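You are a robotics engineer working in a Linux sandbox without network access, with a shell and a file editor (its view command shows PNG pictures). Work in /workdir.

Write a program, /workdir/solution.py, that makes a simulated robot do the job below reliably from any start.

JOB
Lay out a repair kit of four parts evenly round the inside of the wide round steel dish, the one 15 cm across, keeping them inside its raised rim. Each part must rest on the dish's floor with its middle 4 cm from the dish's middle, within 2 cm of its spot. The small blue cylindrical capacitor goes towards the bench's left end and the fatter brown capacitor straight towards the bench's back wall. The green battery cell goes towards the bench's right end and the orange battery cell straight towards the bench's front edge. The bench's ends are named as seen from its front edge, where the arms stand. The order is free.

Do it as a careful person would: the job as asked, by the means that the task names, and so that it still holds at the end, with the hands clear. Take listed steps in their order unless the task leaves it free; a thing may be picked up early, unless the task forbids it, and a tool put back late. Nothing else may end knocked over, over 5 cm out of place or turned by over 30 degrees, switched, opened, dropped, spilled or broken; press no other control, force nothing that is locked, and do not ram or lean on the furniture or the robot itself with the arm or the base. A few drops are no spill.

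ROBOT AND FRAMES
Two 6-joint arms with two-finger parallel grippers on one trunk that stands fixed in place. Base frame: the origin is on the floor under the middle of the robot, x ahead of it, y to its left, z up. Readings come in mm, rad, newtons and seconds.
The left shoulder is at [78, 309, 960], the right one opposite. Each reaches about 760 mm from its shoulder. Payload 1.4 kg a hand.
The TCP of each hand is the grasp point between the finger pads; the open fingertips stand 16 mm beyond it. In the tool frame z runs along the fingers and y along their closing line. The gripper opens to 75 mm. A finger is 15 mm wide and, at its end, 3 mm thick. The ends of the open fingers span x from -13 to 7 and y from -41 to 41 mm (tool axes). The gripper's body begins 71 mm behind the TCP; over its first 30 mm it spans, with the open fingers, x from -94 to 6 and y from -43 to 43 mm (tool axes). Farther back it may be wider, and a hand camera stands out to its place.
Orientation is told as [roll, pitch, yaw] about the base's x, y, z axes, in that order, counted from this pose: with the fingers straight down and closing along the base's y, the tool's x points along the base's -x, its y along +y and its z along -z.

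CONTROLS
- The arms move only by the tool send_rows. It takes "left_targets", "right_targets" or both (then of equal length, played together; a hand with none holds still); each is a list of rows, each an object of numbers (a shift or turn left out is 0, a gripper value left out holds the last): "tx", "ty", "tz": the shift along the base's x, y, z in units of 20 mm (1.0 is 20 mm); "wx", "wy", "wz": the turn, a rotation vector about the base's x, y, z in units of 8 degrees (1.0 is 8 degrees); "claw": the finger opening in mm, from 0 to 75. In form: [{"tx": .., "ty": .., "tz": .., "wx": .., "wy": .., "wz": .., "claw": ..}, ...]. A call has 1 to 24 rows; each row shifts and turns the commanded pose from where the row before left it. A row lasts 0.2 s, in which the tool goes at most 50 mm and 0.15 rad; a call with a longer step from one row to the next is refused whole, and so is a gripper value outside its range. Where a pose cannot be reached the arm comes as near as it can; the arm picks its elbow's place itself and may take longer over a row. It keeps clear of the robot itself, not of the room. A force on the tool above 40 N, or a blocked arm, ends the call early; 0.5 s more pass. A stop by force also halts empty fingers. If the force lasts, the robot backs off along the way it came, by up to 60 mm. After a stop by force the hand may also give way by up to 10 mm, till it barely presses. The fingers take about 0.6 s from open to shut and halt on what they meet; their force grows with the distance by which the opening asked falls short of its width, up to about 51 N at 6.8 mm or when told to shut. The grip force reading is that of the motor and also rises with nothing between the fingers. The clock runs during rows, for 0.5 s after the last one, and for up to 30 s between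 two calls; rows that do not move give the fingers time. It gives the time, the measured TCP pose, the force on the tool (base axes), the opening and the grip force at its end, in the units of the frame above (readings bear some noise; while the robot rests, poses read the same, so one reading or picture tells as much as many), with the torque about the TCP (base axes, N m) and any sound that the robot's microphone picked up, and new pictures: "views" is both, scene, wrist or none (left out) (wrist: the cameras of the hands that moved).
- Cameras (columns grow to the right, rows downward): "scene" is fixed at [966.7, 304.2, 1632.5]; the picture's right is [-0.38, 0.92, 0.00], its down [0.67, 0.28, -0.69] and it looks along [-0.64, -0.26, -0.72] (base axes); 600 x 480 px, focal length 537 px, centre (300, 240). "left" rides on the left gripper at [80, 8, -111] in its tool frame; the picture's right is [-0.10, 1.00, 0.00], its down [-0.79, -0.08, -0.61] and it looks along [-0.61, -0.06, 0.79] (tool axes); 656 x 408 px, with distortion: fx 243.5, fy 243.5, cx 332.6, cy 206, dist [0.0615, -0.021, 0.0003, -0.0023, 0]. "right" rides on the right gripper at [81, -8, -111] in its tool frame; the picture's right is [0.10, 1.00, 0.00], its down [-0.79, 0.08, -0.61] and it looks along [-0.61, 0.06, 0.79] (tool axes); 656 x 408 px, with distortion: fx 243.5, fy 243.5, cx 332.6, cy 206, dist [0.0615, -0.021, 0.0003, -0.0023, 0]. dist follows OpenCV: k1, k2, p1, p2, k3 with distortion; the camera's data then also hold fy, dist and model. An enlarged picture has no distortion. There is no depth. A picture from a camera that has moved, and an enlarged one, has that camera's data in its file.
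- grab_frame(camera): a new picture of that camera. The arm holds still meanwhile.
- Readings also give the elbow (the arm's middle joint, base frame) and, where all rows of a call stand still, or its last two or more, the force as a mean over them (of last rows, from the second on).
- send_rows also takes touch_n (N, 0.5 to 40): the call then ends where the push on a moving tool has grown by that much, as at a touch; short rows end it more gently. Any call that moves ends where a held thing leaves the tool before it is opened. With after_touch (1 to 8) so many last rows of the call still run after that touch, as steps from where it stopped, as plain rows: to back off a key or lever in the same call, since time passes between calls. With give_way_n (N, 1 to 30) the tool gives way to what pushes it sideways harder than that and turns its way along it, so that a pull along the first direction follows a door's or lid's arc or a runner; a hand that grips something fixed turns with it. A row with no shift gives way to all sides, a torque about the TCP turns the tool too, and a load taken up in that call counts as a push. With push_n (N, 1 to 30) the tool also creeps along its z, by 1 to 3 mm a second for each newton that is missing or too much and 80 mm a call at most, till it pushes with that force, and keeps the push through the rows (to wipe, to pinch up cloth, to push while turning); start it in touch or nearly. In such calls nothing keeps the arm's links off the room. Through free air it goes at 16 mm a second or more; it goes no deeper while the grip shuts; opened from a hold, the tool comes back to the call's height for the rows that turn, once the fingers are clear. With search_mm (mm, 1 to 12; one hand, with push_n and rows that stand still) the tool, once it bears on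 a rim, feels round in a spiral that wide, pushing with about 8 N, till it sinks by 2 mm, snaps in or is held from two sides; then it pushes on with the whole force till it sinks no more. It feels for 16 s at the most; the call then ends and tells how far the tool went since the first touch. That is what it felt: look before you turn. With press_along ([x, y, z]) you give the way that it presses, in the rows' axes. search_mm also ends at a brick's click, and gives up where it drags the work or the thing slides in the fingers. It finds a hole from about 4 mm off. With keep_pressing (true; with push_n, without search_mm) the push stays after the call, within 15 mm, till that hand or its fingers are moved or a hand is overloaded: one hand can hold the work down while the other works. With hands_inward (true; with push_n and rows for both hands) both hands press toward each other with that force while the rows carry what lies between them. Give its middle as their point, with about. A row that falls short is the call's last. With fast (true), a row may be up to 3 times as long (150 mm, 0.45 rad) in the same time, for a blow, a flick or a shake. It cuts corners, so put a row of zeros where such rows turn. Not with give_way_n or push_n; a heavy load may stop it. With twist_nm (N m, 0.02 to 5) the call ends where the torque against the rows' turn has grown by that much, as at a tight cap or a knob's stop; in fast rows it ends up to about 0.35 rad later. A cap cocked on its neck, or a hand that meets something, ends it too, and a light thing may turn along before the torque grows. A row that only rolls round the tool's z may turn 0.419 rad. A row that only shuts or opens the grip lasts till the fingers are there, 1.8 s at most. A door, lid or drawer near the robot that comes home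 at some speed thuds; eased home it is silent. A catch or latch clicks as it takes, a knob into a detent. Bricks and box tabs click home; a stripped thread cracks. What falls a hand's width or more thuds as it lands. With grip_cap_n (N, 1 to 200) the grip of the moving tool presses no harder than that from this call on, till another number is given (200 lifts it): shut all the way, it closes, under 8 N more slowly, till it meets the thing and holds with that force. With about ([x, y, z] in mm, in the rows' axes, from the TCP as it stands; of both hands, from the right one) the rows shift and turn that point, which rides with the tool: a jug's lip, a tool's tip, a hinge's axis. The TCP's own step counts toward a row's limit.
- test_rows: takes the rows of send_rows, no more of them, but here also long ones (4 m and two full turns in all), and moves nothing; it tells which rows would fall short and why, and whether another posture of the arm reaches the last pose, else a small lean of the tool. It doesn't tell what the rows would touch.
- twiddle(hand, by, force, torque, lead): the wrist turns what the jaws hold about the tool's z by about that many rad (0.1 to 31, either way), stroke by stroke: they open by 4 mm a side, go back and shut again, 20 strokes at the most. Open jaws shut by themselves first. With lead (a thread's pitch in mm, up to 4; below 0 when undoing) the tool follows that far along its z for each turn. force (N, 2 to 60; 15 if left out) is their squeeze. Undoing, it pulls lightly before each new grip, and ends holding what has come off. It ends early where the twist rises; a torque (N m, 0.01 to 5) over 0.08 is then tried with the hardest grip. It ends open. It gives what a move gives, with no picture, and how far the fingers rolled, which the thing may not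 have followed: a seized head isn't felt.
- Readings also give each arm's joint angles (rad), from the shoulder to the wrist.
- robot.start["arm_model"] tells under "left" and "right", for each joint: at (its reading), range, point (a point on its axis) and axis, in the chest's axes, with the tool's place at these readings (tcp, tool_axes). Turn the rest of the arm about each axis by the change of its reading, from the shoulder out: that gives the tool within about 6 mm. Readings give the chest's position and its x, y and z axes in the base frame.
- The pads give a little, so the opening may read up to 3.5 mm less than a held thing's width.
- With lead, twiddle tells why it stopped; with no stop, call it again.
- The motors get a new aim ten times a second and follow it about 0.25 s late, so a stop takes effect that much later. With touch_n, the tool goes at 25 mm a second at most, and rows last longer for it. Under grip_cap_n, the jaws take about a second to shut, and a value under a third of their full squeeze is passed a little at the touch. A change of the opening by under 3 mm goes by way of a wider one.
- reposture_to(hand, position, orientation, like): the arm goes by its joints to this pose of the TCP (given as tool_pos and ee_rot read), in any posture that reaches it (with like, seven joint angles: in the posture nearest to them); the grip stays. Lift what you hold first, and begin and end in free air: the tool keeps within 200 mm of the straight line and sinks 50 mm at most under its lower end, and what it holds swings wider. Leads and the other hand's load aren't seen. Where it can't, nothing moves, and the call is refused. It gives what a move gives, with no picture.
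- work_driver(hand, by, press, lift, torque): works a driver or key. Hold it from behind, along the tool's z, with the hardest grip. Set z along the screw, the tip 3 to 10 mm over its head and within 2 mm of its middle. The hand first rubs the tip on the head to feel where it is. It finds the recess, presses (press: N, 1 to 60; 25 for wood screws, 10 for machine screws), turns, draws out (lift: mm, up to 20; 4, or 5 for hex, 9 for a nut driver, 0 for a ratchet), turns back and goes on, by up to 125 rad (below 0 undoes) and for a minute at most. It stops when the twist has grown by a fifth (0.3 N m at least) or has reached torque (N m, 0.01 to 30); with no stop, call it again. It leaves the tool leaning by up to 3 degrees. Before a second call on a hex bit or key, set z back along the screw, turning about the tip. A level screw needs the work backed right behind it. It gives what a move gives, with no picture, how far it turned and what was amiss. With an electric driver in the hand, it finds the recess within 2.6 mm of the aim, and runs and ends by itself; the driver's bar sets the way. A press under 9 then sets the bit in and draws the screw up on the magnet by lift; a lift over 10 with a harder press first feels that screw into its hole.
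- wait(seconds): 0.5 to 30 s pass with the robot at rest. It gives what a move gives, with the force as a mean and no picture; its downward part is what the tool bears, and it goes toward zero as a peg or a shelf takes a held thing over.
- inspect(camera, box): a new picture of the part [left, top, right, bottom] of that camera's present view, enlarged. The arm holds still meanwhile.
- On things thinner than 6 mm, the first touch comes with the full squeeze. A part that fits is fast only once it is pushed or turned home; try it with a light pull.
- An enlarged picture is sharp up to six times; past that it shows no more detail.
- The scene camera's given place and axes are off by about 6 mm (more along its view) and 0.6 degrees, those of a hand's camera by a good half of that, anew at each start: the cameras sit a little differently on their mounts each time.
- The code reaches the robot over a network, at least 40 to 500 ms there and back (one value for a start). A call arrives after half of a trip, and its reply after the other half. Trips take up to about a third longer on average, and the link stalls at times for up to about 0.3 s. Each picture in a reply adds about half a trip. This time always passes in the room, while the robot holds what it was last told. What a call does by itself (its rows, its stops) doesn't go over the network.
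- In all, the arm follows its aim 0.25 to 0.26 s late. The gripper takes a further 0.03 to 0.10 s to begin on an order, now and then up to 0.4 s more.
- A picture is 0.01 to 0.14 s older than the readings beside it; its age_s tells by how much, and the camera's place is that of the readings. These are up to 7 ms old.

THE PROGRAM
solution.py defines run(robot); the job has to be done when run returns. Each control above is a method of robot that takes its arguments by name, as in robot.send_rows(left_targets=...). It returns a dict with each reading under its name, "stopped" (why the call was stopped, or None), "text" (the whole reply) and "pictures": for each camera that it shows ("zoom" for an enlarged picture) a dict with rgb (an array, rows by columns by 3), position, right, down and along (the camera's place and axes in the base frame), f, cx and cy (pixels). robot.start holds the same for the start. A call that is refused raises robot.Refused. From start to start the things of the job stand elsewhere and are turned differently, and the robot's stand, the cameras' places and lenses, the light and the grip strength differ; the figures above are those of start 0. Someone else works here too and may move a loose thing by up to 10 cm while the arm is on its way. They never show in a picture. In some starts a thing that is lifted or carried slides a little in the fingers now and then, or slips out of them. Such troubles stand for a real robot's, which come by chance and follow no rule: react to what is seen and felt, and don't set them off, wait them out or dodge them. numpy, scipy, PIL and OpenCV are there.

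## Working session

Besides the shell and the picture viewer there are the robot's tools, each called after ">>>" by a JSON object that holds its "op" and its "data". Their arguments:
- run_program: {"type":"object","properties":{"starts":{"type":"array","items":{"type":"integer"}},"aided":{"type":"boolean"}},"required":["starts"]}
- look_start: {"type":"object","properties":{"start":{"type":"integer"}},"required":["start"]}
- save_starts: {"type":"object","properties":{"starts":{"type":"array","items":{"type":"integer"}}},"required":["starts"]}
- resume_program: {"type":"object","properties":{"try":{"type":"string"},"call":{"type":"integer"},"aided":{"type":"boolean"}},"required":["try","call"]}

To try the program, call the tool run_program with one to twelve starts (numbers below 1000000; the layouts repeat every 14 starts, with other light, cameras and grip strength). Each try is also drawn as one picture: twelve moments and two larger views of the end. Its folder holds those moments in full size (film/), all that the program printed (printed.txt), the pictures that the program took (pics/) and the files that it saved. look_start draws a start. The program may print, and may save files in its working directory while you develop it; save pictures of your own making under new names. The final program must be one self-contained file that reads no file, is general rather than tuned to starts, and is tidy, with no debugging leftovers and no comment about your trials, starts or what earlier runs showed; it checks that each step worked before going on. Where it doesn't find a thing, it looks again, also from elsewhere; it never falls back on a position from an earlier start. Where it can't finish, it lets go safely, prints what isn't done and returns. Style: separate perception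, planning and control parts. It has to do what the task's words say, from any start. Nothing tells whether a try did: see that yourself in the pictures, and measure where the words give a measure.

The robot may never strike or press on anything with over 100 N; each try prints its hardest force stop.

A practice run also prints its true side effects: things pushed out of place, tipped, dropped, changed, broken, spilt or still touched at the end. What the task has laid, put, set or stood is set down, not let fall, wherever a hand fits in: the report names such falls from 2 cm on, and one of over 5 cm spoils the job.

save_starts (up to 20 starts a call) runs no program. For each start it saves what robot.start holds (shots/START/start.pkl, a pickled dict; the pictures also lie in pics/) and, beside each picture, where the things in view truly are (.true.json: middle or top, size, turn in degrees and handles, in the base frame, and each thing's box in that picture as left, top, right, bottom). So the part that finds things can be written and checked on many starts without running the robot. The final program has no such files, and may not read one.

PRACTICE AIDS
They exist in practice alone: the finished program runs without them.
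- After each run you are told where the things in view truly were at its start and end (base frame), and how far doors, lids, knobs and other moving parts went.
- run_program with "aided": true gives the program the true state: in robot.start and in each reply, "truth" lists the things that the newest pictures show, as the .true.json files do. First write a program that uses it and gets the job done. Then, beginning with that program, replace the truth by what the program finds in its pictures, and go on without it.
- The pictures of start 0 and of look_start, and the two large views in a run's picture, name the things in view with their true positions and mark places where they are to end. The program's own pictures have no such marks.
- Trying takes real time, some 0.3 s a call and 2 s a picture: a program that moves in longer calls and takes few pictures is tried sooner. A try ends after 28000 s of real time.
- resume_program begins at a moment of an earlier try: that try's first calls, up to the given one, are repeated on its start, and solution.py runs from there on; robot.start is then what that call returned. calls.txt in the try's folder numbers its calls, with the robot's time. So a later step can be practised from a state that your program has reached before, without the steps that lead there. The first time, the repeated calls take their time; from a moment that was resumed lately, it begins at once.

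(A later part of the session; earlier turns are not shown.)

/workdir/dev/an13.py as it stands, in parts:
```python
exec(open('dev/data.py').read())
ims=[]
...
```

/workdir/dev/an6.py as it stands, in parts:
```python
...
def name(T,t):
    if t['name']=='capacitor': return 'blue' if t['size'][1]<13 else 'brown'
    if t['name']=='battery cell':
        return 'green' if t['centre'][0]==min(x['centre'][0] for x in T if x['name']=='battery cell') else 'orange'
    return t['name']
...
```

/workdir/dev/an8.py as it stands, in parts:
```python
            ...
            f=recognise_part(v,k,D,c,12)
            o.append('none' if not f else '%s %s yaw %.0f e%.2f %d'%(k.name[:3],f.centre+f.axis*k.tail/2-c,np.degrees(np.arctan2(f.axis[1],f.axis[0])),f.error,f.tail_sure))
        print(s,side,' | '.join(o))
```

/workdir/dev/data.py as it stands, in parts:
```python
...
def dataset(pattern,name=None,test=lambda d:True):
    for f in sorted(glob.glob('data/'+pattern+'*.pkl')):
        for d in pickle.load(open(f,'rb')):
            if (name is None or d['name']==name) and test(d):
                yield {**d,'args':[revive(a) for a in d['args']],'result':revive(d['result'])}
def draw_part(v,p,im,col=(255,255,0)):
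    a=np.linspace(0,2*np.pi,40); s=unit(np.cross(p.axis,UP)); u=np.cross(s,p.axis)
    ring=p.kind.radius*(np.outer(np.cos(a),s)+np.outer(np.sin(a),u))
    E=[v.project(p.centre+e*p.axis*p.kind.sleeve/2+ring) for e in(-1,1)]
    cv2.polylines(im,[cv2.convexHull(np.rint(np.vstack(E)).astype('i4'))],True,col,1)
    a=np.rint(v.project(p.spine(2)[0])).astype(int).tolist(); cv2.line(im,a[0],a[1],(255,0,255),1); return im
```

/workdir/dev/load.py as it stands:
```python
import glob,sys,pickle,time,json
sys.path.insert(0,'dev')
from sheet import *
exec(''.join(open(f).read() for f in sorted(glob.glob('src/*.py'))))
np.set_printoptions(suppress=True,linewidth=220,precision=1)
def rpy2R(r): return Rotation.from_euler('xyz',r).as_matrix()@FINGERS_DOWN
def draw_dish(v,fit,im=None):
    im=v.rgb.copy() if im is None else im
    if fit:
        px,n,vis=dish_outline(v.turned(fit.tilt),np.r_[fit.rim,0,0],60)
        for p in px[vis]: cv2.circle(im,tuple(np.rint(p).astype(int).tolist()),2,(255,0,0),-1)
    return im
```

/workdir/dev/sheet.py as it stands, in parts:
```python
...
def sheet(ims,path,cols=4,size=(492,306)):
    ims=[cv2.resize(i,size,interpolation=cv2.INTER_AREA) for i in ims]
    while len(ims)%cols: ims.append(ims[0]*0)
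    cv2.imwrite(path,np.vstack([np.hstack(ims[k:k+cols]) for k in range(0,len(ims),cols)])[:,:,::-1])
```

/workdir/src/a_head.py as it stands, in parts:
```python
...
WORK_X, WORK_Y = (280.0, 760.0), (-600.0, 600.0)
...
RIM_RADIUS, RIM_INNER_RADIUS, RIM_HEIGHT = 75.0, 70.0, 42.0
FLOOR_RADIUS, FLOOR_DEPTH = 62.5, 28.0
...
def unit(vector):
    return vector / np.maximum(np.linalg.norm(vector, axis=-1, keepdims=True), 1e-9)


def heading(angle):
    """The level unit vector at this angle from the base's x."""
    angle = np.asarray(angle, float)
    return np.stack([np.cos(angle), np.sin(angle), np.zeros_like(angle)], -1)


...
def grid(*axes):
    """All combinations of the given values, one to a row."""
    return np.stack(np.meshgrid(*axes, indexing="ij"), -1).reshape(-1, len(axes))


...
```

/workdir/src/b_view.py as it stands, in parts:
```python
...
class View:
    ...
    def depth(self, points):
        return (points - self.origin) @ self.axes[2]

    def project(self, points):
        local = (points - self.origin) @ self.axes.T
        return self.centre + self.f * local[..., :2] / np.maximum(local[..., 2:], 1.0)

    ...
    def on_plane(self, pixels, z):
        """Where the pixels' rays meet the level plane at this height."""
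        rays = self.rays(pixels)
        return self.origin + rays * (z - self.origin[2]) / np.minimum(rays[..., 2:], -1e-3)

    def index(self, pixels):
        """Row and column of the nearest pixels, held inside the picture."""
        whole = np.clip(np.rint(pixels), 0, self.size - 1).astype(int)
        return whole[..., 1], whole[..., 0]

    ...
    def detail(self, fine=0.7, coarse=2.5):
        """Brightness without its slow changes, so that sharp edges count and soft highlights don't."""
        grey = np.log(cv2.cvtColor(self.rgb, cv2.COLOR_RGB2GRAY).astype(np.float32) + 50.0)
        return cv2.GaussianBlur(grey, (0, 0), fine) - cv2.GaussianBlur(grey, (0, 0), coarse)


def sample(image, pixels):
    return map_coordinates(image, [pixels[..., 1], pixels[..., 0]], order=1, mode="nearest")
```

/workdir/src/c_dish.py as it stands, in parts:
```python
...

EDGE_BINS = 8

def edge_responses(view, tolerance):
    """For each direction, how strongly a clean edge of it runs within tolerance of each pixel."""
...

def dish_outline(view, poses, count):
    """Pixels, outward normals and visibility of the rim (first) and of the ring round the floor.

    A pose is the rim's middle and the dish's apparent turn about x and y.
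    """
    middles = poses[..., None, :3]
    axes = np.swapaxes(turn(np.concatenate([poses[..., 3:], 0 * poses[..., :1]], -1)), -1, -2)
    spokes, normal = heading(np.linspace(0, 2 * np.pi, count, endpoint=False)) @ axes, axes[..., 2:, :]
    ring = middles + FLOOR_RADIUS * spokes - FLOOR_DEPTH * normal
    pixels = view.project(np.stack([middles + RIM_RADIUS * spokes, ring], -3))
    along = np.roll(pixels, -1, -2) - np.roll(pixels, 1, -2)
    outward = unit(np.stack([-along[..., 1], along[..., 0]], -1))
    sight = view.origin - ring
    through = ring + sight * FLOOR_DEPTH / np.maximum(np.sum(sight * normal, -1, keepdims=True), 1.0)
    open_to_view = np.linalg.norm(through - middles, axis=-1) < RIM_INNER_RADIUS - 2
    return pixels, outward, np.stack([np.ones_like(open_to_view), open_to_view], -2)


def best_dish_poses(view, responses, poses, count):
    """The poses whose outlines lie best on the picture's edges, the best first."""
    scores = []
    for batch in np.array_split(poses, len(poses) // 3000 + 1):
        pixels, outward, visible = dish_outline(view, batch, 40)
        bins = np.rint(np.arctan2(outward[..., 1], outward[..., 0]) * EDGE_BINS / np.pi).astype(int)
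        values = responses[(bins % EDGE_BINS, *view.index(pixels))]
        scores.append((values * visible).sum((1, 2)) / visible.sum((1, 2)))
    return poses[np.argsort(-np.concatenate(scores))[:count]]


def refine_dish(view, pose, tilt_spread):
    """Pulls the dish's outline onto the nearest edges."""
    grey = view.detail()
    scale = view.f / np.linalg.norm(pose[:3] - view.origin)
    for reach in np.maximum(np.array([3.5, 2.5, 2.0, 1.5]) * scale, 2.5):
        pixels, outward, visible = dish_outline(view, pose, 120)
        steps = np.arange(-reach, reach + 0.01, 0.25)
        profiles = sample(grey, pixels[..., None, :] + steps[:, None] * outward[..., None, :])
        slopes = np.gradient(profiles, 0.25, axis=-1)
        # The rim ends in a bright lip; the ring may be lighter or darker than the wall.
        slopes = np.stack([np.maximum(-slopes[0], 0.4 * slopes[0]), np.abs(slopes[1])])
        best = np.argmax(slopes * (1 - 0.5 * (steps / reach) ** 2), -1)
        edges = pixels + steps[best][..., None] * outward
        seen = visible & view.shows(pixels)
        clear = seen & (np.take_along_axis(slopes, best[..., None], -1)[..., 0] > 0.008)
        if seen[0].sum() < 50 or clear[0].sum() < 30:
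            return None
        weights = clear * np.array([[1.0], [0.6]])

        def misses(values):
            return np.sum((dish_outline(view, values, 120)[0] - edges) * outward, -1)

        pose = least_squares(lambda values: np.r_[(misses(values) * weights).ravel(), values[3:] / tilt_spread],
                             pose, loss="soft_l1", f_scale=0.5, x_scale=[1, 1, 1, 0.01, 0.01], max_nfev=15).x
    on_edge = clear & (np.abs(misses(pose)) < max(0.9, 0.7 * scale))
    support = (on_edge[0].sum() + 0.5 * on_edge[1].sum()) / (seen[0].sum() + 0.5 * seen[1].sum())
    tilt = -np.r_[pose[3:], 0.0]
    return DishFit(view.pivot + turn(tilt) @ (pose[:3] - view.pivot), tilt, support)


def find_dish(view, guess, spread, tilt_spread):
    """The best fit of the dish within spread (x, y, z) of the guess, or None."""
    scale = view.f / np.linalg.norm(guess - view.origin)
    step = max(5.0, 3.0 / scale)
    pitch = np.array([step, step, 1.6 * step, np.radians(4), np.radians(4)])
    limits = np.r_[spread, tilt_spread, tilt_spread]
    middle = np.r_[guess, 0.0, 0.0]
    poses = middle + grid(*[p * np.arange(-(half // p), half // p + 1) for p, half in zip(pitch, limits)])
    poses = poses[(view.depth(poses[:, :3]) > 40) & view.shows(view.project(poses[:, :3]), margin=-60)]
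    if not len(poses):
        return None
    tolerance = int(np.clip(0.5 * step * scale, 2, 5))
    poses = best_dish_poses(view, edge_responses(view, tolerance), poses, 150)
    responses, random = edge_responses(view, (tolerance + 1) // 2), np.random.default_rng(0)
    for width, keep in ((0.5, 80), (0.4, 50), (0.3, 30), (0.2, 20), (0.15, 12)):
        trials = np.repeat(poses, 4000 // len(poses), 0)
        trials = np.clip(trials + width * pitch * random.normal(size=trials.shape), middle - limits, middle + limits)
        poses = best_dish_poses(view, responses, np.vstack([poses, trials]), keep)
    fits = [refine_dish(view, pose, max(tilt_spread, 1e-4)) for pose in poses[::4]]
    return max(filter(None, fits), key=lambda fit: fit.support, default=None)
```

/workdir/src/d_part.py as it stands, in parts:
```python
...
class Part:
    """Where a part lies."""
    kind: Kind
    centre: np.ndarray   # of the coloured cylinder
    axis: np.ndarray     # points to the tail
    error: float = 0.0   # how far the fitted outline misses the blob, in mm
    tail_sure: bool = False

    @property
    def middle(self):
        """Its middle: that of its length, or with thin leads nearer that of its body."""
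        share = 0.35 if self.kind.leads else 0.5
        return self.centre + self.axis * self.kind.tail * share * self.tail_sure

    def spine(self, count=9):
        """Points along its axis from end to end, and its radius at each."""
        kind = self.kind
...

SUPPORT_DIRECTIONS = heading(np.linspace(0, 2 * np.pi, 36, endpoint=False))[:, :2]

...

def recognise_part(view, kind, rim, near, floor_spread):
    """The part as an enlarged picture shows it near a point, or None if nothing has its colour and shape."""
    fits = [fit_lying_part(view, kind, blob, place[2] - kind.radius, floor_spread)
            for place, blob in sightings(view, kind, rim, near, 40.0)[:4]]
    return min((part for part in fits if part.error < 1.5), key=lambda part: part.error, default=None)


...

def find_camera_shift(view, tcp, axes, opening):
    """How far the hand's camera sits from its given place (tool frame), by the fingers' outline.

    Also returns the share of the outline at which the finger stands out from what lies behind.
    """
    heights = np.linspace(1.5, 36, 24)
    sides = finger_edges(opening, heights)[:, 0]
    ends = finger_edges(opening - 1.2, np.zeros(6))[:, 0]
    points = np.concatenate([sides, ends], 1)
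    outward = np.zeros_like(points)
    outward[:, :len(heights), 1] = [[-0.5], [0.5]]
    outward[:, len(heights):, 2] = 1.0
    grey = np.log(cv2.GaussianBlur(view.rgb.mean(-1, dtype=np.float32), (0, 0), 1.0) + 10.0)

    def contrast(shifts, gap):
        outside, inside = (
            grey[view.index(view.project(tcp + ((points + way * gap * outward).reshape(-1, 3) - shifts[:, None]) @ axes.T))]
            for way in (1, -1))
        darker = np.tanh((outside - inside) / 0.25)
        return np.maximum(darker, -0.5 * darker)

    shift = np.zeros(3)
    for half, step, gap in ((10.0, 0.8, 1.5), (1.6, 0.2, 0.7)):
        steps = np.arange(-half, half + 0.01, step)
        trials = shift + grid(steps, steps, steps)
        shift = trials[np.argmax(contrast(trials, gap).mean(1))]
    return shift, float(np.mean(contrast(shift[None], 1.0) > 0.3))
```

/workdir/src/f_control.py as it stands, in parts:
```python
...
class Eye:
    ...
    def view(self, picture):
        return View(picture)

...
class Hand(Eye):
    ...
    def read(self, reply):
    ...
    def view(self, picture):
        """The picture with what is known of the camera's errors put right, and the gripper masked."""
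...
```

View /workdir/dev/a.png

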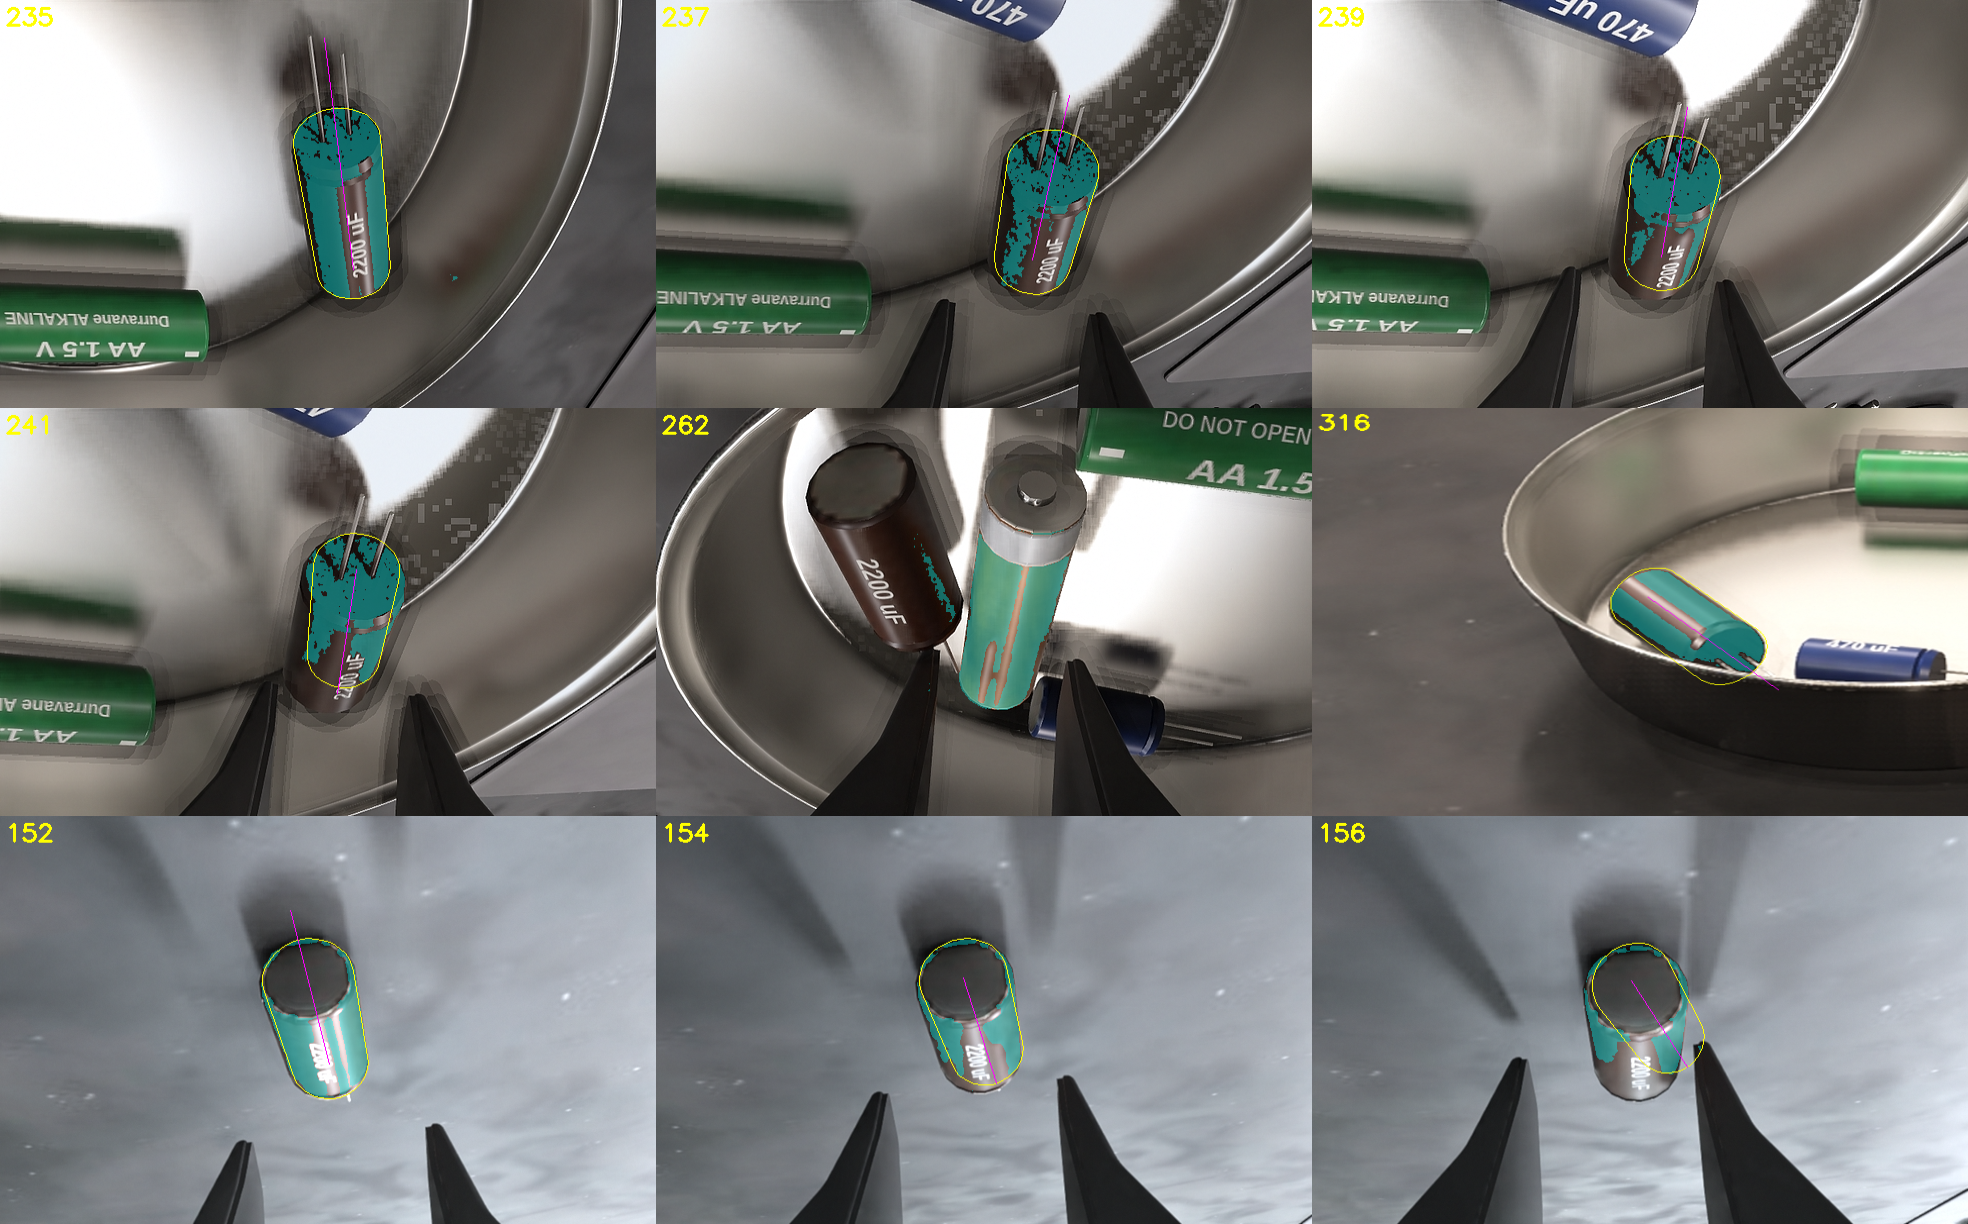

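```bash
cd /workdir; cp -r src dev/src_v1; python - <<'E'
import re
s=open('src/d_part.py').read()
head=s[:s.index('SUPPORT_DIRECTIONS =')]
tail=s[s.index('def find_camera_shift'):]
head=head.replace("""    error: float = 0.0   # how far the fitted outline misses the blob, in mm
    tail_sure: bool = False
""","""    tail_sure: bool = False
    match: float = 0.0   # how well the picture bore it out
""")
mid='''def colour_match(view, kind):
    """From 0 to 1, how clearly each pixel has the part's hue once the picture's colour cast is taken out."""
    smooth = cv2.GaussianBlur(view.rgb.astype(np.float32), (0, 0), 0.7)
    red, green, blue = np.moveaxis(np.log(smooth + 12.0), -1, 0)
    tinted = np.stack([red - (green + blue) / 2, 0.866 * (green - blue)], -1)
    chroma = tinted - np.median(tinted[::3, ::3].reshape(-1, 2), 0)
    hue = np.degrees(np.arctan2(chroma[..., 1], chroma[..., 0]))
    needed = np.interp(smooth.max(-1), [130, 220], [0.24, 0.11])    # glare pales a colour
    strength = np.minimum(np.linalg.norm(chroma, axis=-1) / needed, np.linalg.norm(tinted, axis=-1) / 0.11)
    low, high = kind.hues
    return np.interp(strength, [0.4, 1.0], [0, 1]) * np.interp(hue, [low - 8, low, high, high + 8], [0, 1, 1, 0])


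def colour_blobs(view, kind, scale):
    """Pixel lists of the patches of the part's hue, joined across narrow print and across wide highlights."""
    mask = (colour_match(view, kind) > 0.99).astype(np.uint8)
    blobs = {}
    for share in (0.3, 0.65):
        gap = 2 * int(np.clip(share * kind.radius * scale, 1, 30)) + 1
        joined = cv2.morphologyEx(mask, cv2.MORPH_CLOSE, cv2.getStructuringElement(cv2.MORPH_ELLIPSE, (gap, gap)))
        _, labels, stats, _ = cv2.connectedComponentsWithStats(joined)
        for label, (*box, area) in enumerate(stats):
            if label and area >= 8:
                blobs[tuple(box)] = np.argwhere(labels == label)[:, ::-1].astype(float)
    return list(blobs.values())


def on_bench(place):
    return WORK_X[0] < place[0] < WORK_X[1] and WORK_Y[0] < place[1] < WORK_Y[1]


def lying_place(view, pixel, kind, rim):
    """Where the centre of a part seen at this pixel is, lying on the dish's floor or else on the bench."""
    place = view.on_plane(pixel, rim[2] - FLOOR_DEPTH + kind.radius)
    if np.linalg.norm((place - rim)[:2]) < FLOOR_RADIUS:
        return place
    return view.on_plane(pixel, rim[2] - RIM_HEIGHT + kind.radius)


def sightings(view, kind, rim, near, radius):
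    """The places within radius of a point where a blob might be the part, the likeliest first."""
    edges = np.abs(view.detail()) > 0.06
    found = []
    for blob in colour_blobs(view, kind, view.f / max(view.depth(near), 80.0)):
        place = lying_place(view, blob.mean(0), kind, rim)
        distance = np.linalg.norm((place - near)[:2])
        if distance > radius or view.depth(place) < 40 or not on_bench(place):
            continue
        fill = len(blob) / (2 * kind.radius * kind.sleeve * (view.f / view.depth(place)) ** 2)
        if 0.06 < fill < 2.8:
            around = view.project(place + 32 * heading(np.linspace(0, 2 * np.pi, 80)))
            found.append((abs(np.log(fill / 0.9)) + 6 * edges[view.index(around)].mean() + distance / radius, place))
    places = []
    for _, place in sorted(found, key=lambda entry: entry[0]):
        if all(np.linalg.norm(place - other) > 15 for other in places):
            places.append(place)
    return places


def part_pixels(view, centres, axes, spots):
    """Pixels of spots on parts. A spot is told along the axis, round it from the camera's side, and out from it."""
    sight = view.origin - centres
    facing = unit(sight - axes * np.sum(sight * axes, -1, keepdims=True))
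    along, angle, out = spots.T
    local = np.stack([along, out * np.cos(angle), out * np.sin(angle)], -1)
    return view.project(centres[..., None, :] + local @ np.stack([axes, facing, np.cross(axes, facing)], -2))


def sleeve_scorer(view, kind, colour, tolerance):
    """A function that rates places of the sleeve by the edges round it and by its colour in it but not beside it."""
    responses, half, radius = edge_responses(view, tolerance), kind.sleeve / 2, kind.radius
    sides = grid(np.linspace(-0.9, 0.9, 9) * half, [-np.pi / 2, np.pi / 2], [radius])
    ends = grid([-half, half], np.linspace(-1.2, 1.2, 8), [radius])
    outline = np.vstack([sides, ends, sides + [0.5, 0, 0], ends + [0, 0.1, 0]])
    inside = grid(np.linspace(-0.9, 0.9, 7) * half, [-1.0, -0.5, 0.5, 1.0], [radius])
    beside = np.vstack([sides + [0, 0, 2.0], grid([-half - 4, half + 4], [-0.7, 0.0, 0.7], [radius])])

    def rate(centres, axes):
        pixels, onward = np.split(part_pixels(view, centres, axes, outline), 2, -2)
        edges = edge_strength(view, responses, pixels, onward - pixels).mean(-1)
        within, without = (colour[view.index(part_pixels(view, centres, axes, spots))].mean(-1)
                           for spots in (inside, beside))
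        return edges, within - without

    return rate


def tail_evidence(view, kind, centre, axis):
    """How much the picture looks like leads or a white band beyond this end of the sleeve."""
    end = centre + axis * kind.sleeve / 2
    if kind.leads:
        spots = grid(np.linspace(7, 12, 6), [np.pi / 2], np.linspace(-6, 6, 61))
        return 8 * np.median(sample(view.detail(), part_pixels(view, end, axis, spots)).reshape(6, -1).max(1))
    spots = grid(np.linspace(2, 5, 4), np.linspace(-0.8, 0.8, 7), [kind.radius])
    return 2 * np.log(np.median(sample(view.rgb.min(-1).astype(float), part_pixels(view, end, axis, spots))) + 20)


def recognise_part(view, kind, near):
    """The part as an enlarged picture shows it, lying level near a point and at its height; or None."""
    colour, scale = colour_match(view, kind), view.f / view.depth(near)
    coarse, fine = (sleeve_scorer(view, kind, colour, max(int(mm * scale), 1)) for mm in (1.0, 0.45))

    def rated(scorer, poses):
        return scorer(near + poses * [1, 1, 0], heading(poses[..., 2]))

    pitch = np.array([2.0, 2.0, np.pi / 24])
    poses = pitch * grid(np.arange(-9, 10), np.arange(-9, 10), np.arange(24))
    poses = best_poses(lambda trials: sum(rated(coarse, trials)), poses, 100)
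    pose = narrow_down(lambda trials: sum(rated(fine, trials)), poses, pitch)[0]
    edges, tint = rated(fine, pose)
    centre, axis = near + pose * [1, 1, 0], heading(pose[2])
    lead = tail_evidence(view, kind, centre, axis) - tail_evidence(view, kind, centre, -axis)
    part = Part(kind, centre, axis if lead > 0 else -axis, bool(abs(lead) > 0.5), float(edges + tint))
    part.dbg = (edges, tint, lead)
    return part


'''
open('src/d_part.py','w').write(head+mid+tail)

s=open('src/c_dish.py').read()
edge=s[s.index('EDGE_BINS = 8'):s.index('def dish_outline')]
s=s.replace(edge,'')
s=s.replace(s[s.index('def best_dish_poses'):s.index('def refine_dish')],'''def dish_scorer(view, tolerance):
    """A function that rates poses of the dish by the edges under its outline."""
    responses = edge_responses(view, tolerance)

    def rate(poses):
        pixels, along, visible = dish_outline(view, poses, 40)
        return (edge_strength(view, responses, pixels, along) * visible).sum((1, 2)) / visible.sum((1, 2))

    return rate


''')
s=s.replace('''    """Pixels, outward normals and visibility of the rim (first) and of the ring round the floor.''','''    """Pixels, directions and visibility of the rim (first) and of the ring round the floor.''')
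s=s.replace('''    along = np.roll(pixels, -1, -2) - np.roll(pixels, 1, -2)
    outward = unit(np.stack([-along[..., 1], along[..., 0]], -1))
''','''    along = np.roll(pixels, -1, -2) - np.roll(pixels, 1, -2)
''').replace('return pixels, outward, np.stack','return pixels, along, np.stack')
s=s.replace('''        pixels, outward, visible = dish_outline(view, pose, 120)
''','''        pixels, along, visible = dish_outline(view, pose, 120)
        outward = unit(along[..., ::-1] * [-1, 1])
''')
s=s.replace(s[s.index('    poses = best_dish_poses(view, edge_responses'):s.index('    fits = [refine_dish')],'''    poses = best_poses(dish_scorer(view, tolerance), poses, 150)
    poses = narrow_down(dish_scorer(view, (tolerance + 1) // 2), poses, pitch, middle - limits, middle + limits)
''')
open('src/c_dish.py','w').write(s)
s=open('src/b_view.py').read()
s+=edge+'''def edge_strength(view, responses, pixels, along):
    """How strongly an edge runs through these pixels in these directions."""
    bins = np.rint(np.arctan2(along[..., 0], -along[..., 1]) * EDGE_BINS / np.pi).astype(int)
    return responses[(bins % EDGE_BINS, *view.index(pixels))]


def best_poses(rate, poses, count):
    """So many of the poses that rate highest, the best first."""
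    scores = np.concatenate([rate(batch) for batch in np.array_split(poses, len(poses) // 3000 + 1)])
    return poses[np.argsort(-scores)[:count]]


def narrow_down(rate, poses, pitch, lowest=-np.inf, highest=np.inf):
    """Tries poses ever nearer to the best ones from a grid of this pitch; returns the best few."""
    random = np.random.default_rng(0)
    for width, keep in ((0.5, 80), (0.4, 50), (0.3, 30), (0.2, 20), (0.15, 12)):
        trials = np.repeat(poses, 800 * len(pitch) // len(poses), 0)
        trials = np.clip(trials + width * pitch * random.normal(size=trials.shape), lowest, highest)
        poses = best_poses(rate, np.vstack([poses, trials]), keep)
    return poses


'''
open('src/b_view.py','w').write(s)
E
cat > dev/an14.py <<'E'
exec(open('dev/data.py').read())
ims=[]; t0=time.time(); n=0
show=[int(x) for x in sys.argv[2:]]
for d in dataset(sys.argv[1],'recognise_part',lambda d:(d['call'] in show if show else d['camera']!='scene' or d['call']<9 or d['call']>225)):
    v,k,rim,near=d['args'][:4]; old=d['result']
    near=lying_place(v,v.project(near),k,rim); p=recognise_part(v,k,near); n+=1
    print(d['run'][-1],d['call'],d['camera'][0],k.name[:3],p.centre,'yaw %.0f'%np.degrees(np.arctan2(p.axis[1],p.axis[0])),'e%.2f c%.2f l%.1f'%p.dbg,'' if old is None else 'old %s'%(old.centre-p.centre))
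    im=draw_part(v,p,v.rgb.copy()); cv2.putText(im,str(d['call']),(5,25),0,0.8,(255,255,0),2); ims.append(im)
print((time.time()-t0)/n)
if show: sheet(ims,'dev/a.png',cols=4,size=(492,306))
E
python dev/an14.py 007_start1 | grep -v ' s ' ; python dev/an14.py 007_start0 | grep -v ' s '
```

```text
1 14 r gre [ 478.  -264.4  855.6] yaw -83 e0.89 c1.00 l-1.7 old [-0.5  4.7 -3.5]
1 16 r gre [ 475.1 -264.6  855.6] yaw -83 e0.77 c0.97 l-1.6 old [-0.8  5.5 -3.4]
1 18 r gre [ 474.7 -264.7  855.6] yaw -83 e0.77 c0.96 l-1.7 old [-0.8  5.7 -2.9]
1 59 l blu [496.7 295.8 857.6] yaw -86 e0.85 c0.88 l-3.3 old [-0.2  4.9 -3.8]
1 61 l blu [495.7 290.8 857.6] yaw -85 e0.87 c0.88 l-3.0 old [-0.8  7.1 -3.8]
1 63 l blu [495.  289.  857.6] yaw -86 e0.87 c0.88 l-3.2 old [-0.8  7.  -3.3]
1 110 l bro [525.2 408.2 859.1] yaw -86 e0.85 c0.88 l-3.0 old [ 0.1 -0.1  0.1]
1 112 l bro [523.2 406.8 859.1] yaw -86 e0.87 c0.92 l-2.2 old [-0.5 -1.2  0.4]
1 160 r ora [ 608.5 -237.3  855.6] yaw -83 e0.89 c1.00 l-1.3 old [-0.4  3.1 -1.8]
1 162 r ora [ 605.8 -241.1  855.6] yaw -84 e0.94 c1.00 l-1.3 old [-0.3  4.3 -2.2]
1 164 r ora [ 605.  -240.8  855.6] yaw -84 e0.90 c0.96 l-1.2 old [-0.4  3.2 -1.1]
1 166 r ora [ 605.  -243.   855.6] yaw -85 e0.94 c1.00 l-1.2 old [-0.2  4.8 -2.2]
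1 168 r ora [ 605.2 -242.8  855.6] yaw -84 e0.92 c1.00 l-1.2 old [-0.4  4.7 -2. ]
1 170 r ora [ 604.3 -241.2  855.6] yaw -84 e0.89 c1.00 l-1.2 old [-0.2  3.8 -1.3]
1 184 r ora [ 608.3 -237.5  855.6] yaw -84 e0.92 c0.99 l-1.3 old [ 0.   3.7 -2.3]
1 186 r ora [ 605.  -240.   855.6] yaw -84 e0.92 c1.00 l-1.3 old [-0.2  4.8 -2.2]
1 188 r ora [ 604.7 -239.7  855.6] yaw -84 e0.95 c1.00 l-1.2 old [-0.3  4.3 -1.7]
1 235 r bro [524.  -90.2 870.4] yaw 113 e0.66 c0.72 l2.6 old [ 4.3 -7.8 -8.6]
1 237 r bro [531.8 -89.6 870.4] yaw 115 e0.56 c0.54 l2.7 old [ 4.5 -8.4 -8.6]
1 239 r bro [528.8 -88.3 870.4] yaw 115 e0.73 c0.38 l0.9 old [ 13.3 -16.7 -12.3]
1 241 r bro [530.2 -91.4 870.4] yaw 114 e0.75 c0.37 l1.0 old [ 18.5 -22.5 -19.7]
1 243 r bro [530.5 -90.8 870.4] yaw 114 e0.71 c0.33 l1.4 old [ 19.5 -20.  -17.7]
1 245 r bro [527.7 -82.  870.4] yaw -69 e0.42 c0.60 l-1.6 old [ 21.  -26.2 -14.7]
1 258 r ora [529.7 -78.2 869.7] yaw -94 e0.85 c1.00 l-2.0 old [  5.2  12.5 -11.7]
1 260 r ora [532.6 -79.4 869.7] yaw -94 e0.82 c0.98 l-3.0 old [ 0.3 10.3 -5.8]
1 262 r ora [531.9 -79.  869.7] yaw -94 e0.85 c0.99 l-3.3 
1 276 r ora [528.6 -78.6 869.8] yaw -93 e0.82 c0.99 l-1.8 old [  4.8  10.2 -11.5]
1 278 r ora [531.5 -80.5 869.8] yaw -94 e0.77 c0.97 l-2.5 old [-0.   8.9 -6.2]
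1 280 r ora [527.6 -79.5 869.8] yaw -94 e0.84 c0.83 l-3.3 old [ 0.5  7.2 -4.2]
0.7607660579681397
0 14 r gre [ 482.3 -328.1  859.3] yaw -92 e0.81 c1.00 l-1.7 old [-0.5  7.3 -8.6]
0 16 r gre [ 481.8 -328.3  859.3] yaw -92 e0.80 c0.96 l-1.6 old [-0.9 10.8 -8.6]
0 18 r gre [ 481.1 -326.6  859.3] yaw -92 e0.72 c0.96 l-1.5 old [-0.4 11.4 -8.4]
0 57 r ora [ 549.9 -323.5  858.8] yaw -91 e0.83 c0.93 l-3.1 old [0.1 0.9 1.4]
0 59 r ora [ 548.5 -323.7  858.8] yaw -91 e0.82 c0.92 l-2.9 old [-0.2  1.3  1.1]
0 107 l blu [479.1 382.1 856. ] yaw -91 e0.82 c0.88 l-2.7 old [ 0.6  6.  -4.9]
0 109 l blu [478.8 379.  856. ] yaw -89 e0.76 c0.86 l-2.3 old [ 0.5  8.4 -4.1]
0 150 l bro [516.6 309.  857.3] yaw -90 e0.87 c0.98 l-0.9 old [  0.1 -10.4  -6.5]
0 152 l bro [516.8 310.6 857.3] yaw -91 e0.88 c0.95 l-0.7 old [ -0.6 -13.3  -6.7]
0 154 l bro [516.8 310.8 857.3] yaw -91 e0.86 c0.85 l-1.2 old [ -0.2 -20.4 -10.2]
0 156 l bro [516.9 311.8 857.3] yaw -90 e0.82 c0.72 l-0.8 old [  4.5 -37.5 -18.6]
0 158 l bro [516.8 309.7 857.3] yaw -90 e0.74 c0.80 l-0.7 old [  2.2 -10.9  -4.7]
0 160 l bro [516.5 311.9 857.3] yaw -89 e0.91 c0.80 l-1.0 old [ -0.4 -18.7 -10.2]
0 174 l bro [516.2 309.3 857.3] yaw -90 e0.88 c0.98 l-0.9 old [  0.1 -10.3  -6.6]
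0 176 l bro [517.1 310.1 857.3] yaw -91 e0.86 c0.97 l-0.8 old [ -0.6 -12.9  -6.2]
0.671299231679816
```

```bash
cd /workdir; python dev/an14.py 007_start1 235 237 239 245 262 280 229 230 231 232 315 316 151 152 153 269
```

```text
1 151 s blu [504.6 -51.6 857.6] yaw 164 e0.51 c0.58 l0.3 
1 152 s bro [ 592.7 -244.1  845.1] yaw -90 e0.73 c0.30 l-0.3 
1 153 s bro [ 592.6 -253.4  845.1] yaw 90 e0.69 c0.34 l0.9 
1 229 s blu [504.9 -51.5 857.7] yaw 166 e0.53 c0.57 l0.2 
1 230 s bro [538.  -98.5 859.2] yaw 105 e0.76 c0.85 l3.0 old [ 0.6 -8.2 -4.3]
1 231 s gre [ 490.9 -125.6  858.6] yaw 174 e0.83 c0.96 l-1.9 old [ 0.6 -9.6 -5.6]
1 232 s ora [456.4 -77.9 858.6] yaw -97 e0.74 c0.91 l-2.7 old [ -0.1 -13.2  -7.1]
1 235 r bro [524.  -90.2 870.4] yaw 113 e0.66 c0.72 l2.6 old [ 4.3 -7.8 -8.6]
1 237 r bro [531.8 -89.6 870.4] yaw 115 e0.56 c0.54 l2.7 old [ 4.5 -8.4 -8.6]
1 239 r bro [528.8 -88.3 870.4] yaw 115 e0.73 c0.38 l0.9 old [ 13.3 -16.7 -12.3]
1 245 r bro [527.7 -82.  870.4] yaw -69 e0.42 c0.60 l-1.6 old [ 21.  -26.2 -14.7]
1 262 r ora [531.9 -79.  869.7] yaw -94 e0.85 c0.99 l-3.3 
1 269 s bro [ 540.1 -100.8  859.2] yaw 99 e0.72 c0.86 l3.0 old [ 0.8 -7.2 -3.8]
1 280 r ora [527.6 -79.5 869.8] yaw -94 e0.84 c0.83 l-3.3 old [ 0.5  7.2 -4.2]
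1 315 s blu [507.5 -51.7 857.8] yaw -14 e0.52 c0.60 l-1.2 
1 316 s bro [540.3 -69.4 859.3] yaw 121 e0.76 c0.88 l0.7 old [  1.7 -11.4  -6.7]
0.6668310761451721
```

View /workdir/dev/a.png

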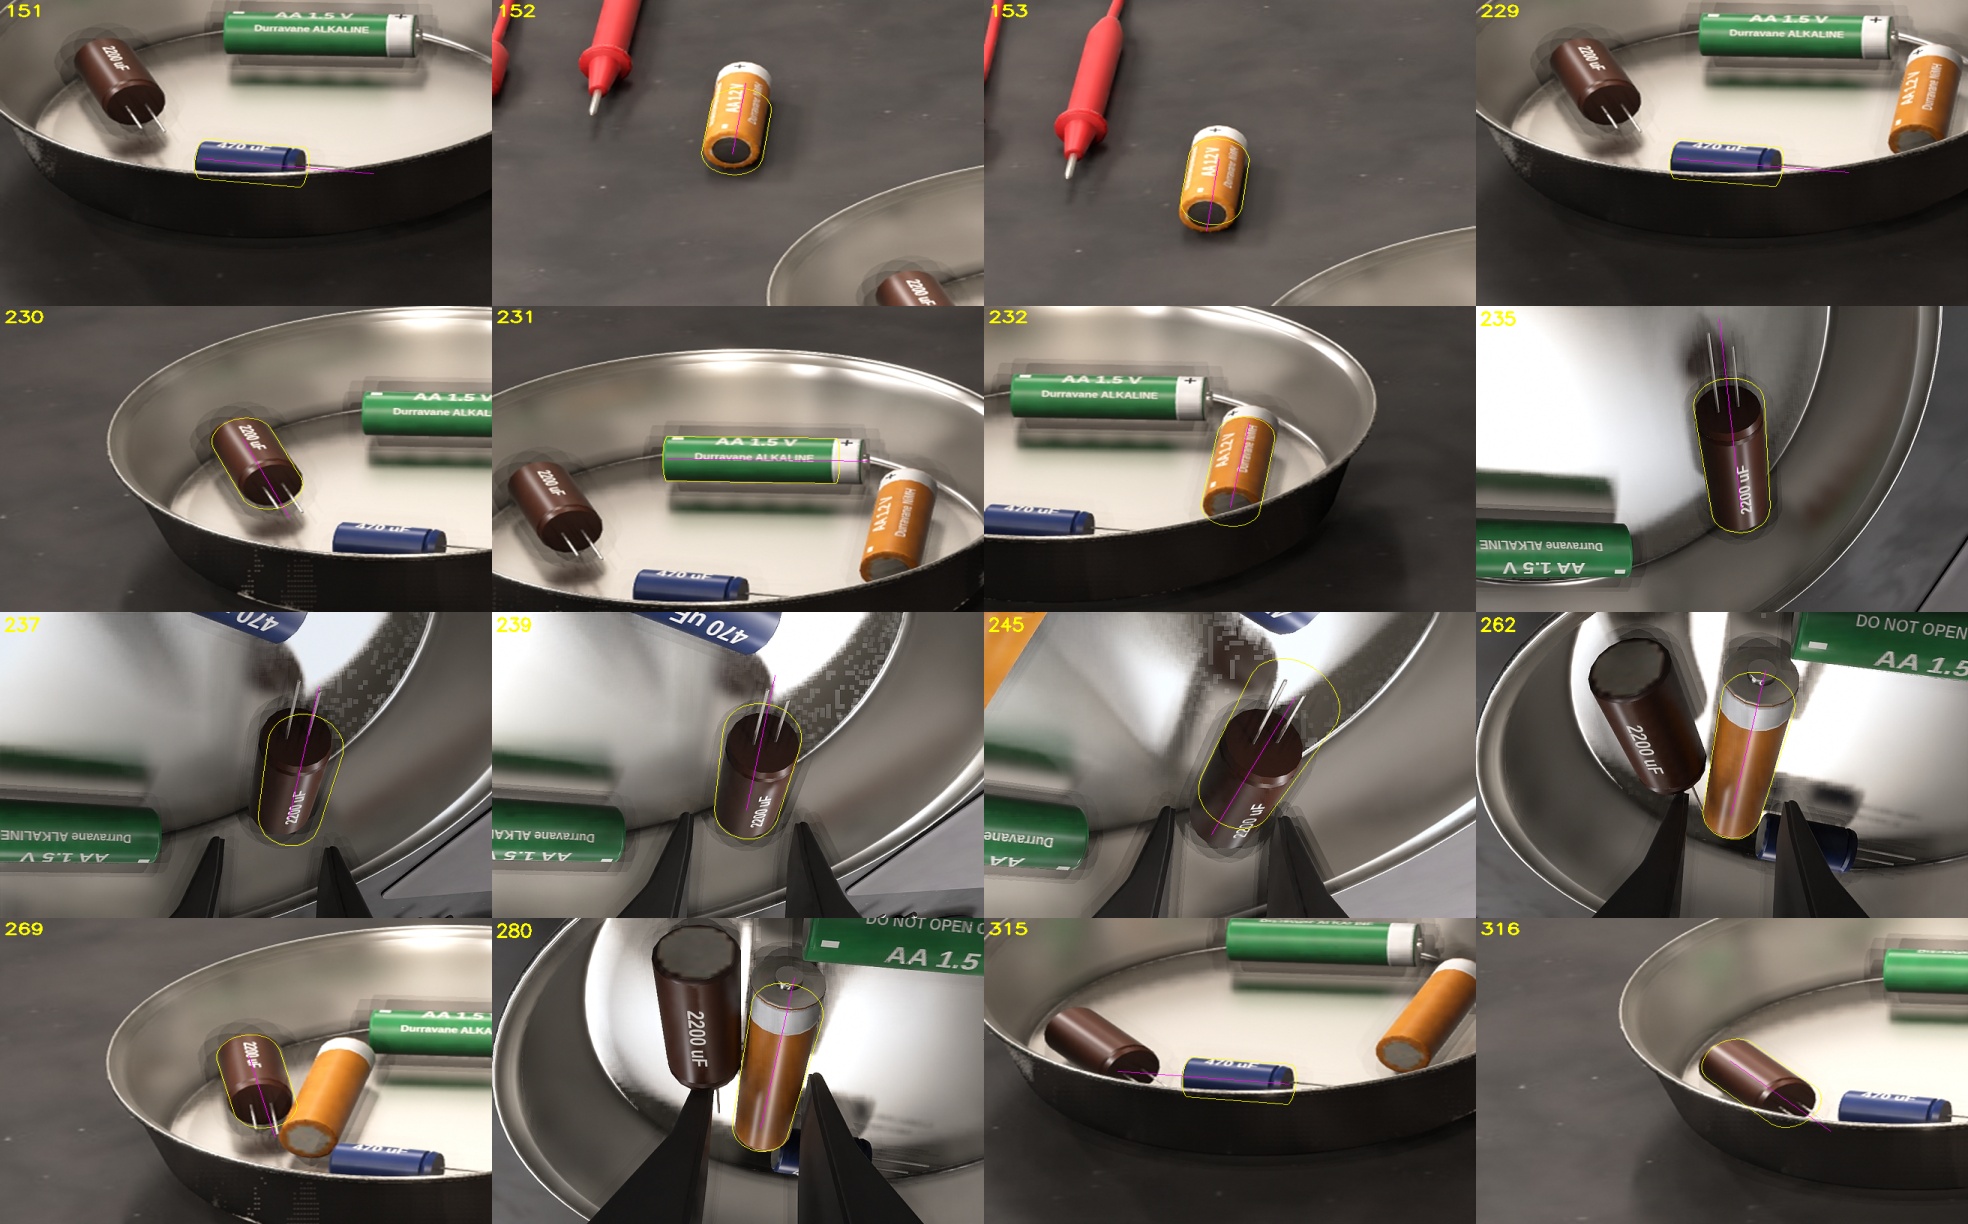

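```bash
cd /workdir; python - <<'E'
s=open('src/d_part.py').read()
old=s[s.index('def sleeve_scorer'):s.index('def tail_evidence')]
new='''def sleeve_scorer(view, kind, colour, tolerance):
    """A function that rates places of the sleeve by the edges round it and by its colour in it but not beside it."""
    responses, half, radius = edge_responses(view, tolerance), kind.sleeve / 2, kind.radius
    sides = grid(np.linspace(-0.9, 0.9, 9) * half, [-np.pi / 2, np.pi / 2], [radius])
    ends = grid([-half, half], np.linspace(-1.2, 1.2, 8), [radius])
    if kind.leads:
        # With no band in the way, the end nearer to the camera shows all round.
        ends = np.vstack([ends, grid([half], np.pi + np.linspace(-1.2, 1.2, 8), [radius])])
    outline = np.vstack([sides, ends, sides + [0.5, 0, 0], ends + [0, 0.1, 0]])
    inside = grid(np.linspace(-0.9, 0.9, 7) * half, [-1.0, -0.5, 0.5, 1.0], [radius])
    beside = np.vstack([sides + [0, 0, 2.0], grid([-half - 4], [-0.7, 0.0, 0.7], [radius]),
                        grid([half + 4], np.pi + np.array([-0.7, 0.0, 0.7]), [radius])])

    def rate(centres, axes):
        axes = axes * np.sign(np.sum((view.origin - centres) * axes, -1, keepdims=True))
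        pixels, onward = np.split(part_pixels(view, centres, axes, outline), 2, -2)
        edges = edge_strength(view, responses, pixels, onward - pixels).mean(-1)
        within, without = (colour[view.index(part_pixels(view, centres, axes, spots))].mean(-1)
                           for spots in (inside, beside))
        return edges, within - without

    return rate


'''
s=s.replace(old,new).replace('[low - 8, low, high, high + 8]','[low - 4, low, high, high + 4]')
open('src/d_part.py','w').write(s)
E
cat > dev/an15.py <<'E'
exec(open('dev/data.py').read())
def hues(view):
    smooth = cv2.GaussianBlur(view.rgb.astype(np.float32), (0, 0), 0.7)
    red, green, blue = np.moveaxis(np.log(smooth + 12.0), -1, 0)
    tinted = np.stack([red - (green + blue) / 2, 0.866 * (green - blue)], -1)
    chroma = tinted - np.median(tinted[::3, ::3].reshape(-1, 2), 0)
    return np.degrees(np.arctan2(chroma[..., 1], chroma[..., 0])),np.linalg.norm(chroma,axis=-1),smooth.max(-1)
R={}
for d in dataset(sys.argv[1],'recognise_part',lambda d:d['result'] is not None):
    v,k=d['args'][:2]; p=d['result']; h,c,val=hues(v)
    i=v.index(part_pixels(v,p.centre,p.axis,grid(np.linspace(-.8,.8,15)*k.sleeve/2,np.linspace(-1,1,9),[k.radius])))
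    ok=c[i]>0.15
    if ok.sum()>20: R.setdefault((k.name[:3],d['run'],d['camera']=='scene'),[]).append(np.r_[np.percentile(h[i][ok],[10,50,90]),100*np.median(c[i]),np.median(val[i])])
for k in sorted(R): a=np.array(R[k]); print(k,a.min(0).round(),a.max(0).round())
E
python dev/an15.py 007;  python dev/an14.py 007_start1 235 237 239 245 262 280 229 230 231 232 315 316 151 152 153 269 | cut -c1-70
```

```text
('blu', '007_start0', False) [-142. -139. -136.   52.  205.] [-140. -138. -136.   64.  208.]
('blu', '007_start0', True) [-143. -141. -137.   68.  142.] [-141. -139. -133.   74.  164.]
('blu', '007_start1', False) [-142. -138. -136.   49.  135.] [-140. -137. -134.   64.  159.]
('blu', '007_start1', True) [-143. -140. -137.   69.  145.] [-143. -140. -137.   69.  148.]
('blu', '007_start2', False) [-143. -140. -138.   63.  175.] [-143. -139. -137.   71.  196.]
('blu', '007_start2', True) [-144. -142. -140.   52.  125.] [-142. -138. -132.   67.  177.]
('bro', '007_start0', False) [ 14.  17.  19.  12. 118.] [ 16.  18.  21.  43. 179.]
('bro', '007_start0', True) [  9.  14.  17.  35. 133.] [ 14.  20.  22.  51. 151.]
('bro', '007_start1', False) [ 4.  8. 12. 19. 62.] [ 16.  18.  20.  45. 139.]
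('bro', '007_start1', True) [10. 15. 18. 27. 96.] [ 15.  18.  21.  55. 127.]
('bro', '007_start2', False) [ 14.  18.  20.  36. 134.] [ 15.  18.  20.  45. 145.]
('bro', '007_start2', True) [ 12.  18.  22.  40. 136.] [ 17.  20.  22.  44. 173.]
('gre', '007_start0', False) [136. 141. 146.  37. 161.] [143. 145. 148.  42. 209.]
('gre', '007_start0', True) [144. 147. 149.  54. 153.] [145. 149. 153.  68. 210.]
('gre', '007_start1', False) [137. 145. 150.  37. 124.] [141. 145. 150.  43. 177.]
('gre', '007_start1', True) [133. 143. 146.  42. 145.] [141. 144. 148.  52. 182.]
('gre', '007_start2', False) [132. 137. 144.  24. 127.] [135. 149. 159.  34. 203.]
('gre', '007_start2', True) [137. 145. 150.  55. 171.] [144. 148. 152.  62. 214.]
('ora', '007_start0', False) [ 36.  42.  44.  42. 239.] [ 38.  44.  51.  49. 249.]
('ora', '007_start0', True) [ 35.  39.  42.  48. 225.] [ 44.  48.  62.  95. 255.]
('ora', '007_start1', False) [ 23.  32.  37.  48. 107.] [ 34.  42.  48.  95. 242.]
('ora', '007_start1', True) [ 26.  38.  40.  66. 160.] [ 34.  42.  49.  94. 248.]
('ora', '007_start2', False) [ 25.  31.  38.  15. 128.] [ 36.  41.  51.  45. 233.]
('ora', '007_start2', True) [ 29.  43.  45.  17. 246.] [ 42.  47.  56.  54. 253.]
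1 151 s blu [505.  -51.8 857.6] yaw 166 e0.50 c0.57 l0.1 
1 152 s bro [ 592.5 -245.8  845.1] yaw 90 e0.63 c0.24 l0.4 
1 153 s bro [ 592.5 -253.1  845.1] yaw 91 e0.63 c0.26 l0.8 
1 229 s blu [505.  -51.5 857.7] yaw 166 e0.49 c0.57 l0.2 
1 230 s bro [537.9 -98.7 859.2] yaw 105 e0.74 c0.97 l3.0 old [ 0.8 -8.
1 231 s gre [ 490.8 -125.6  858.6] yaw 174 e0.84 c0.96 l-1.9 old [ 0.7
1 232 s ora [456.3 -78.4 858.6] yaw -96 e0.74 c0.99 l-3.1 old [ -0.  -
1 235 r bro [525.2 -92.6 870.4] yaw 114 e0.64 c0.81 l2.2 old [ 3.1 -5.
1 237 r bro [530.6 -88.6 870.4] yaw 118 e0.59 c0.60 l2.7 old [ 5.6 -9.
1 239 r bro [528.7 -88.1 870.4] yaw 115 e0.66 c0.51 l0.8 old [ 13.5 -1
1 245 r bro [531.5 -91.5 870.4] yaw 118 e0.64 c0.42 l2.3 old [ 17.3 -1
1 262 r ora [532.1 -79.  869.7] yaw -94 e0.87 c0.99 l-3.2 
1 269 s bro [ 540.6 -102.4  859.2] yaw 97 e0.75 c0.95 l4.0 old [ 0.2 -
1 280 r ora [527.4 -79.6 869.8] yaw -94 e0.80 c0.87 l-3.3 old [ 0.7  7
1 315 s blu [507.5 -51.7 857.8] yaw -14 e0.50 c0.60 l-1.3 
1 316 s bro [540.4 -69.5 859.3] yaw 121 e0.71 c0.96 l0.7 old [  1.7 -1
0.7167022377252579
```

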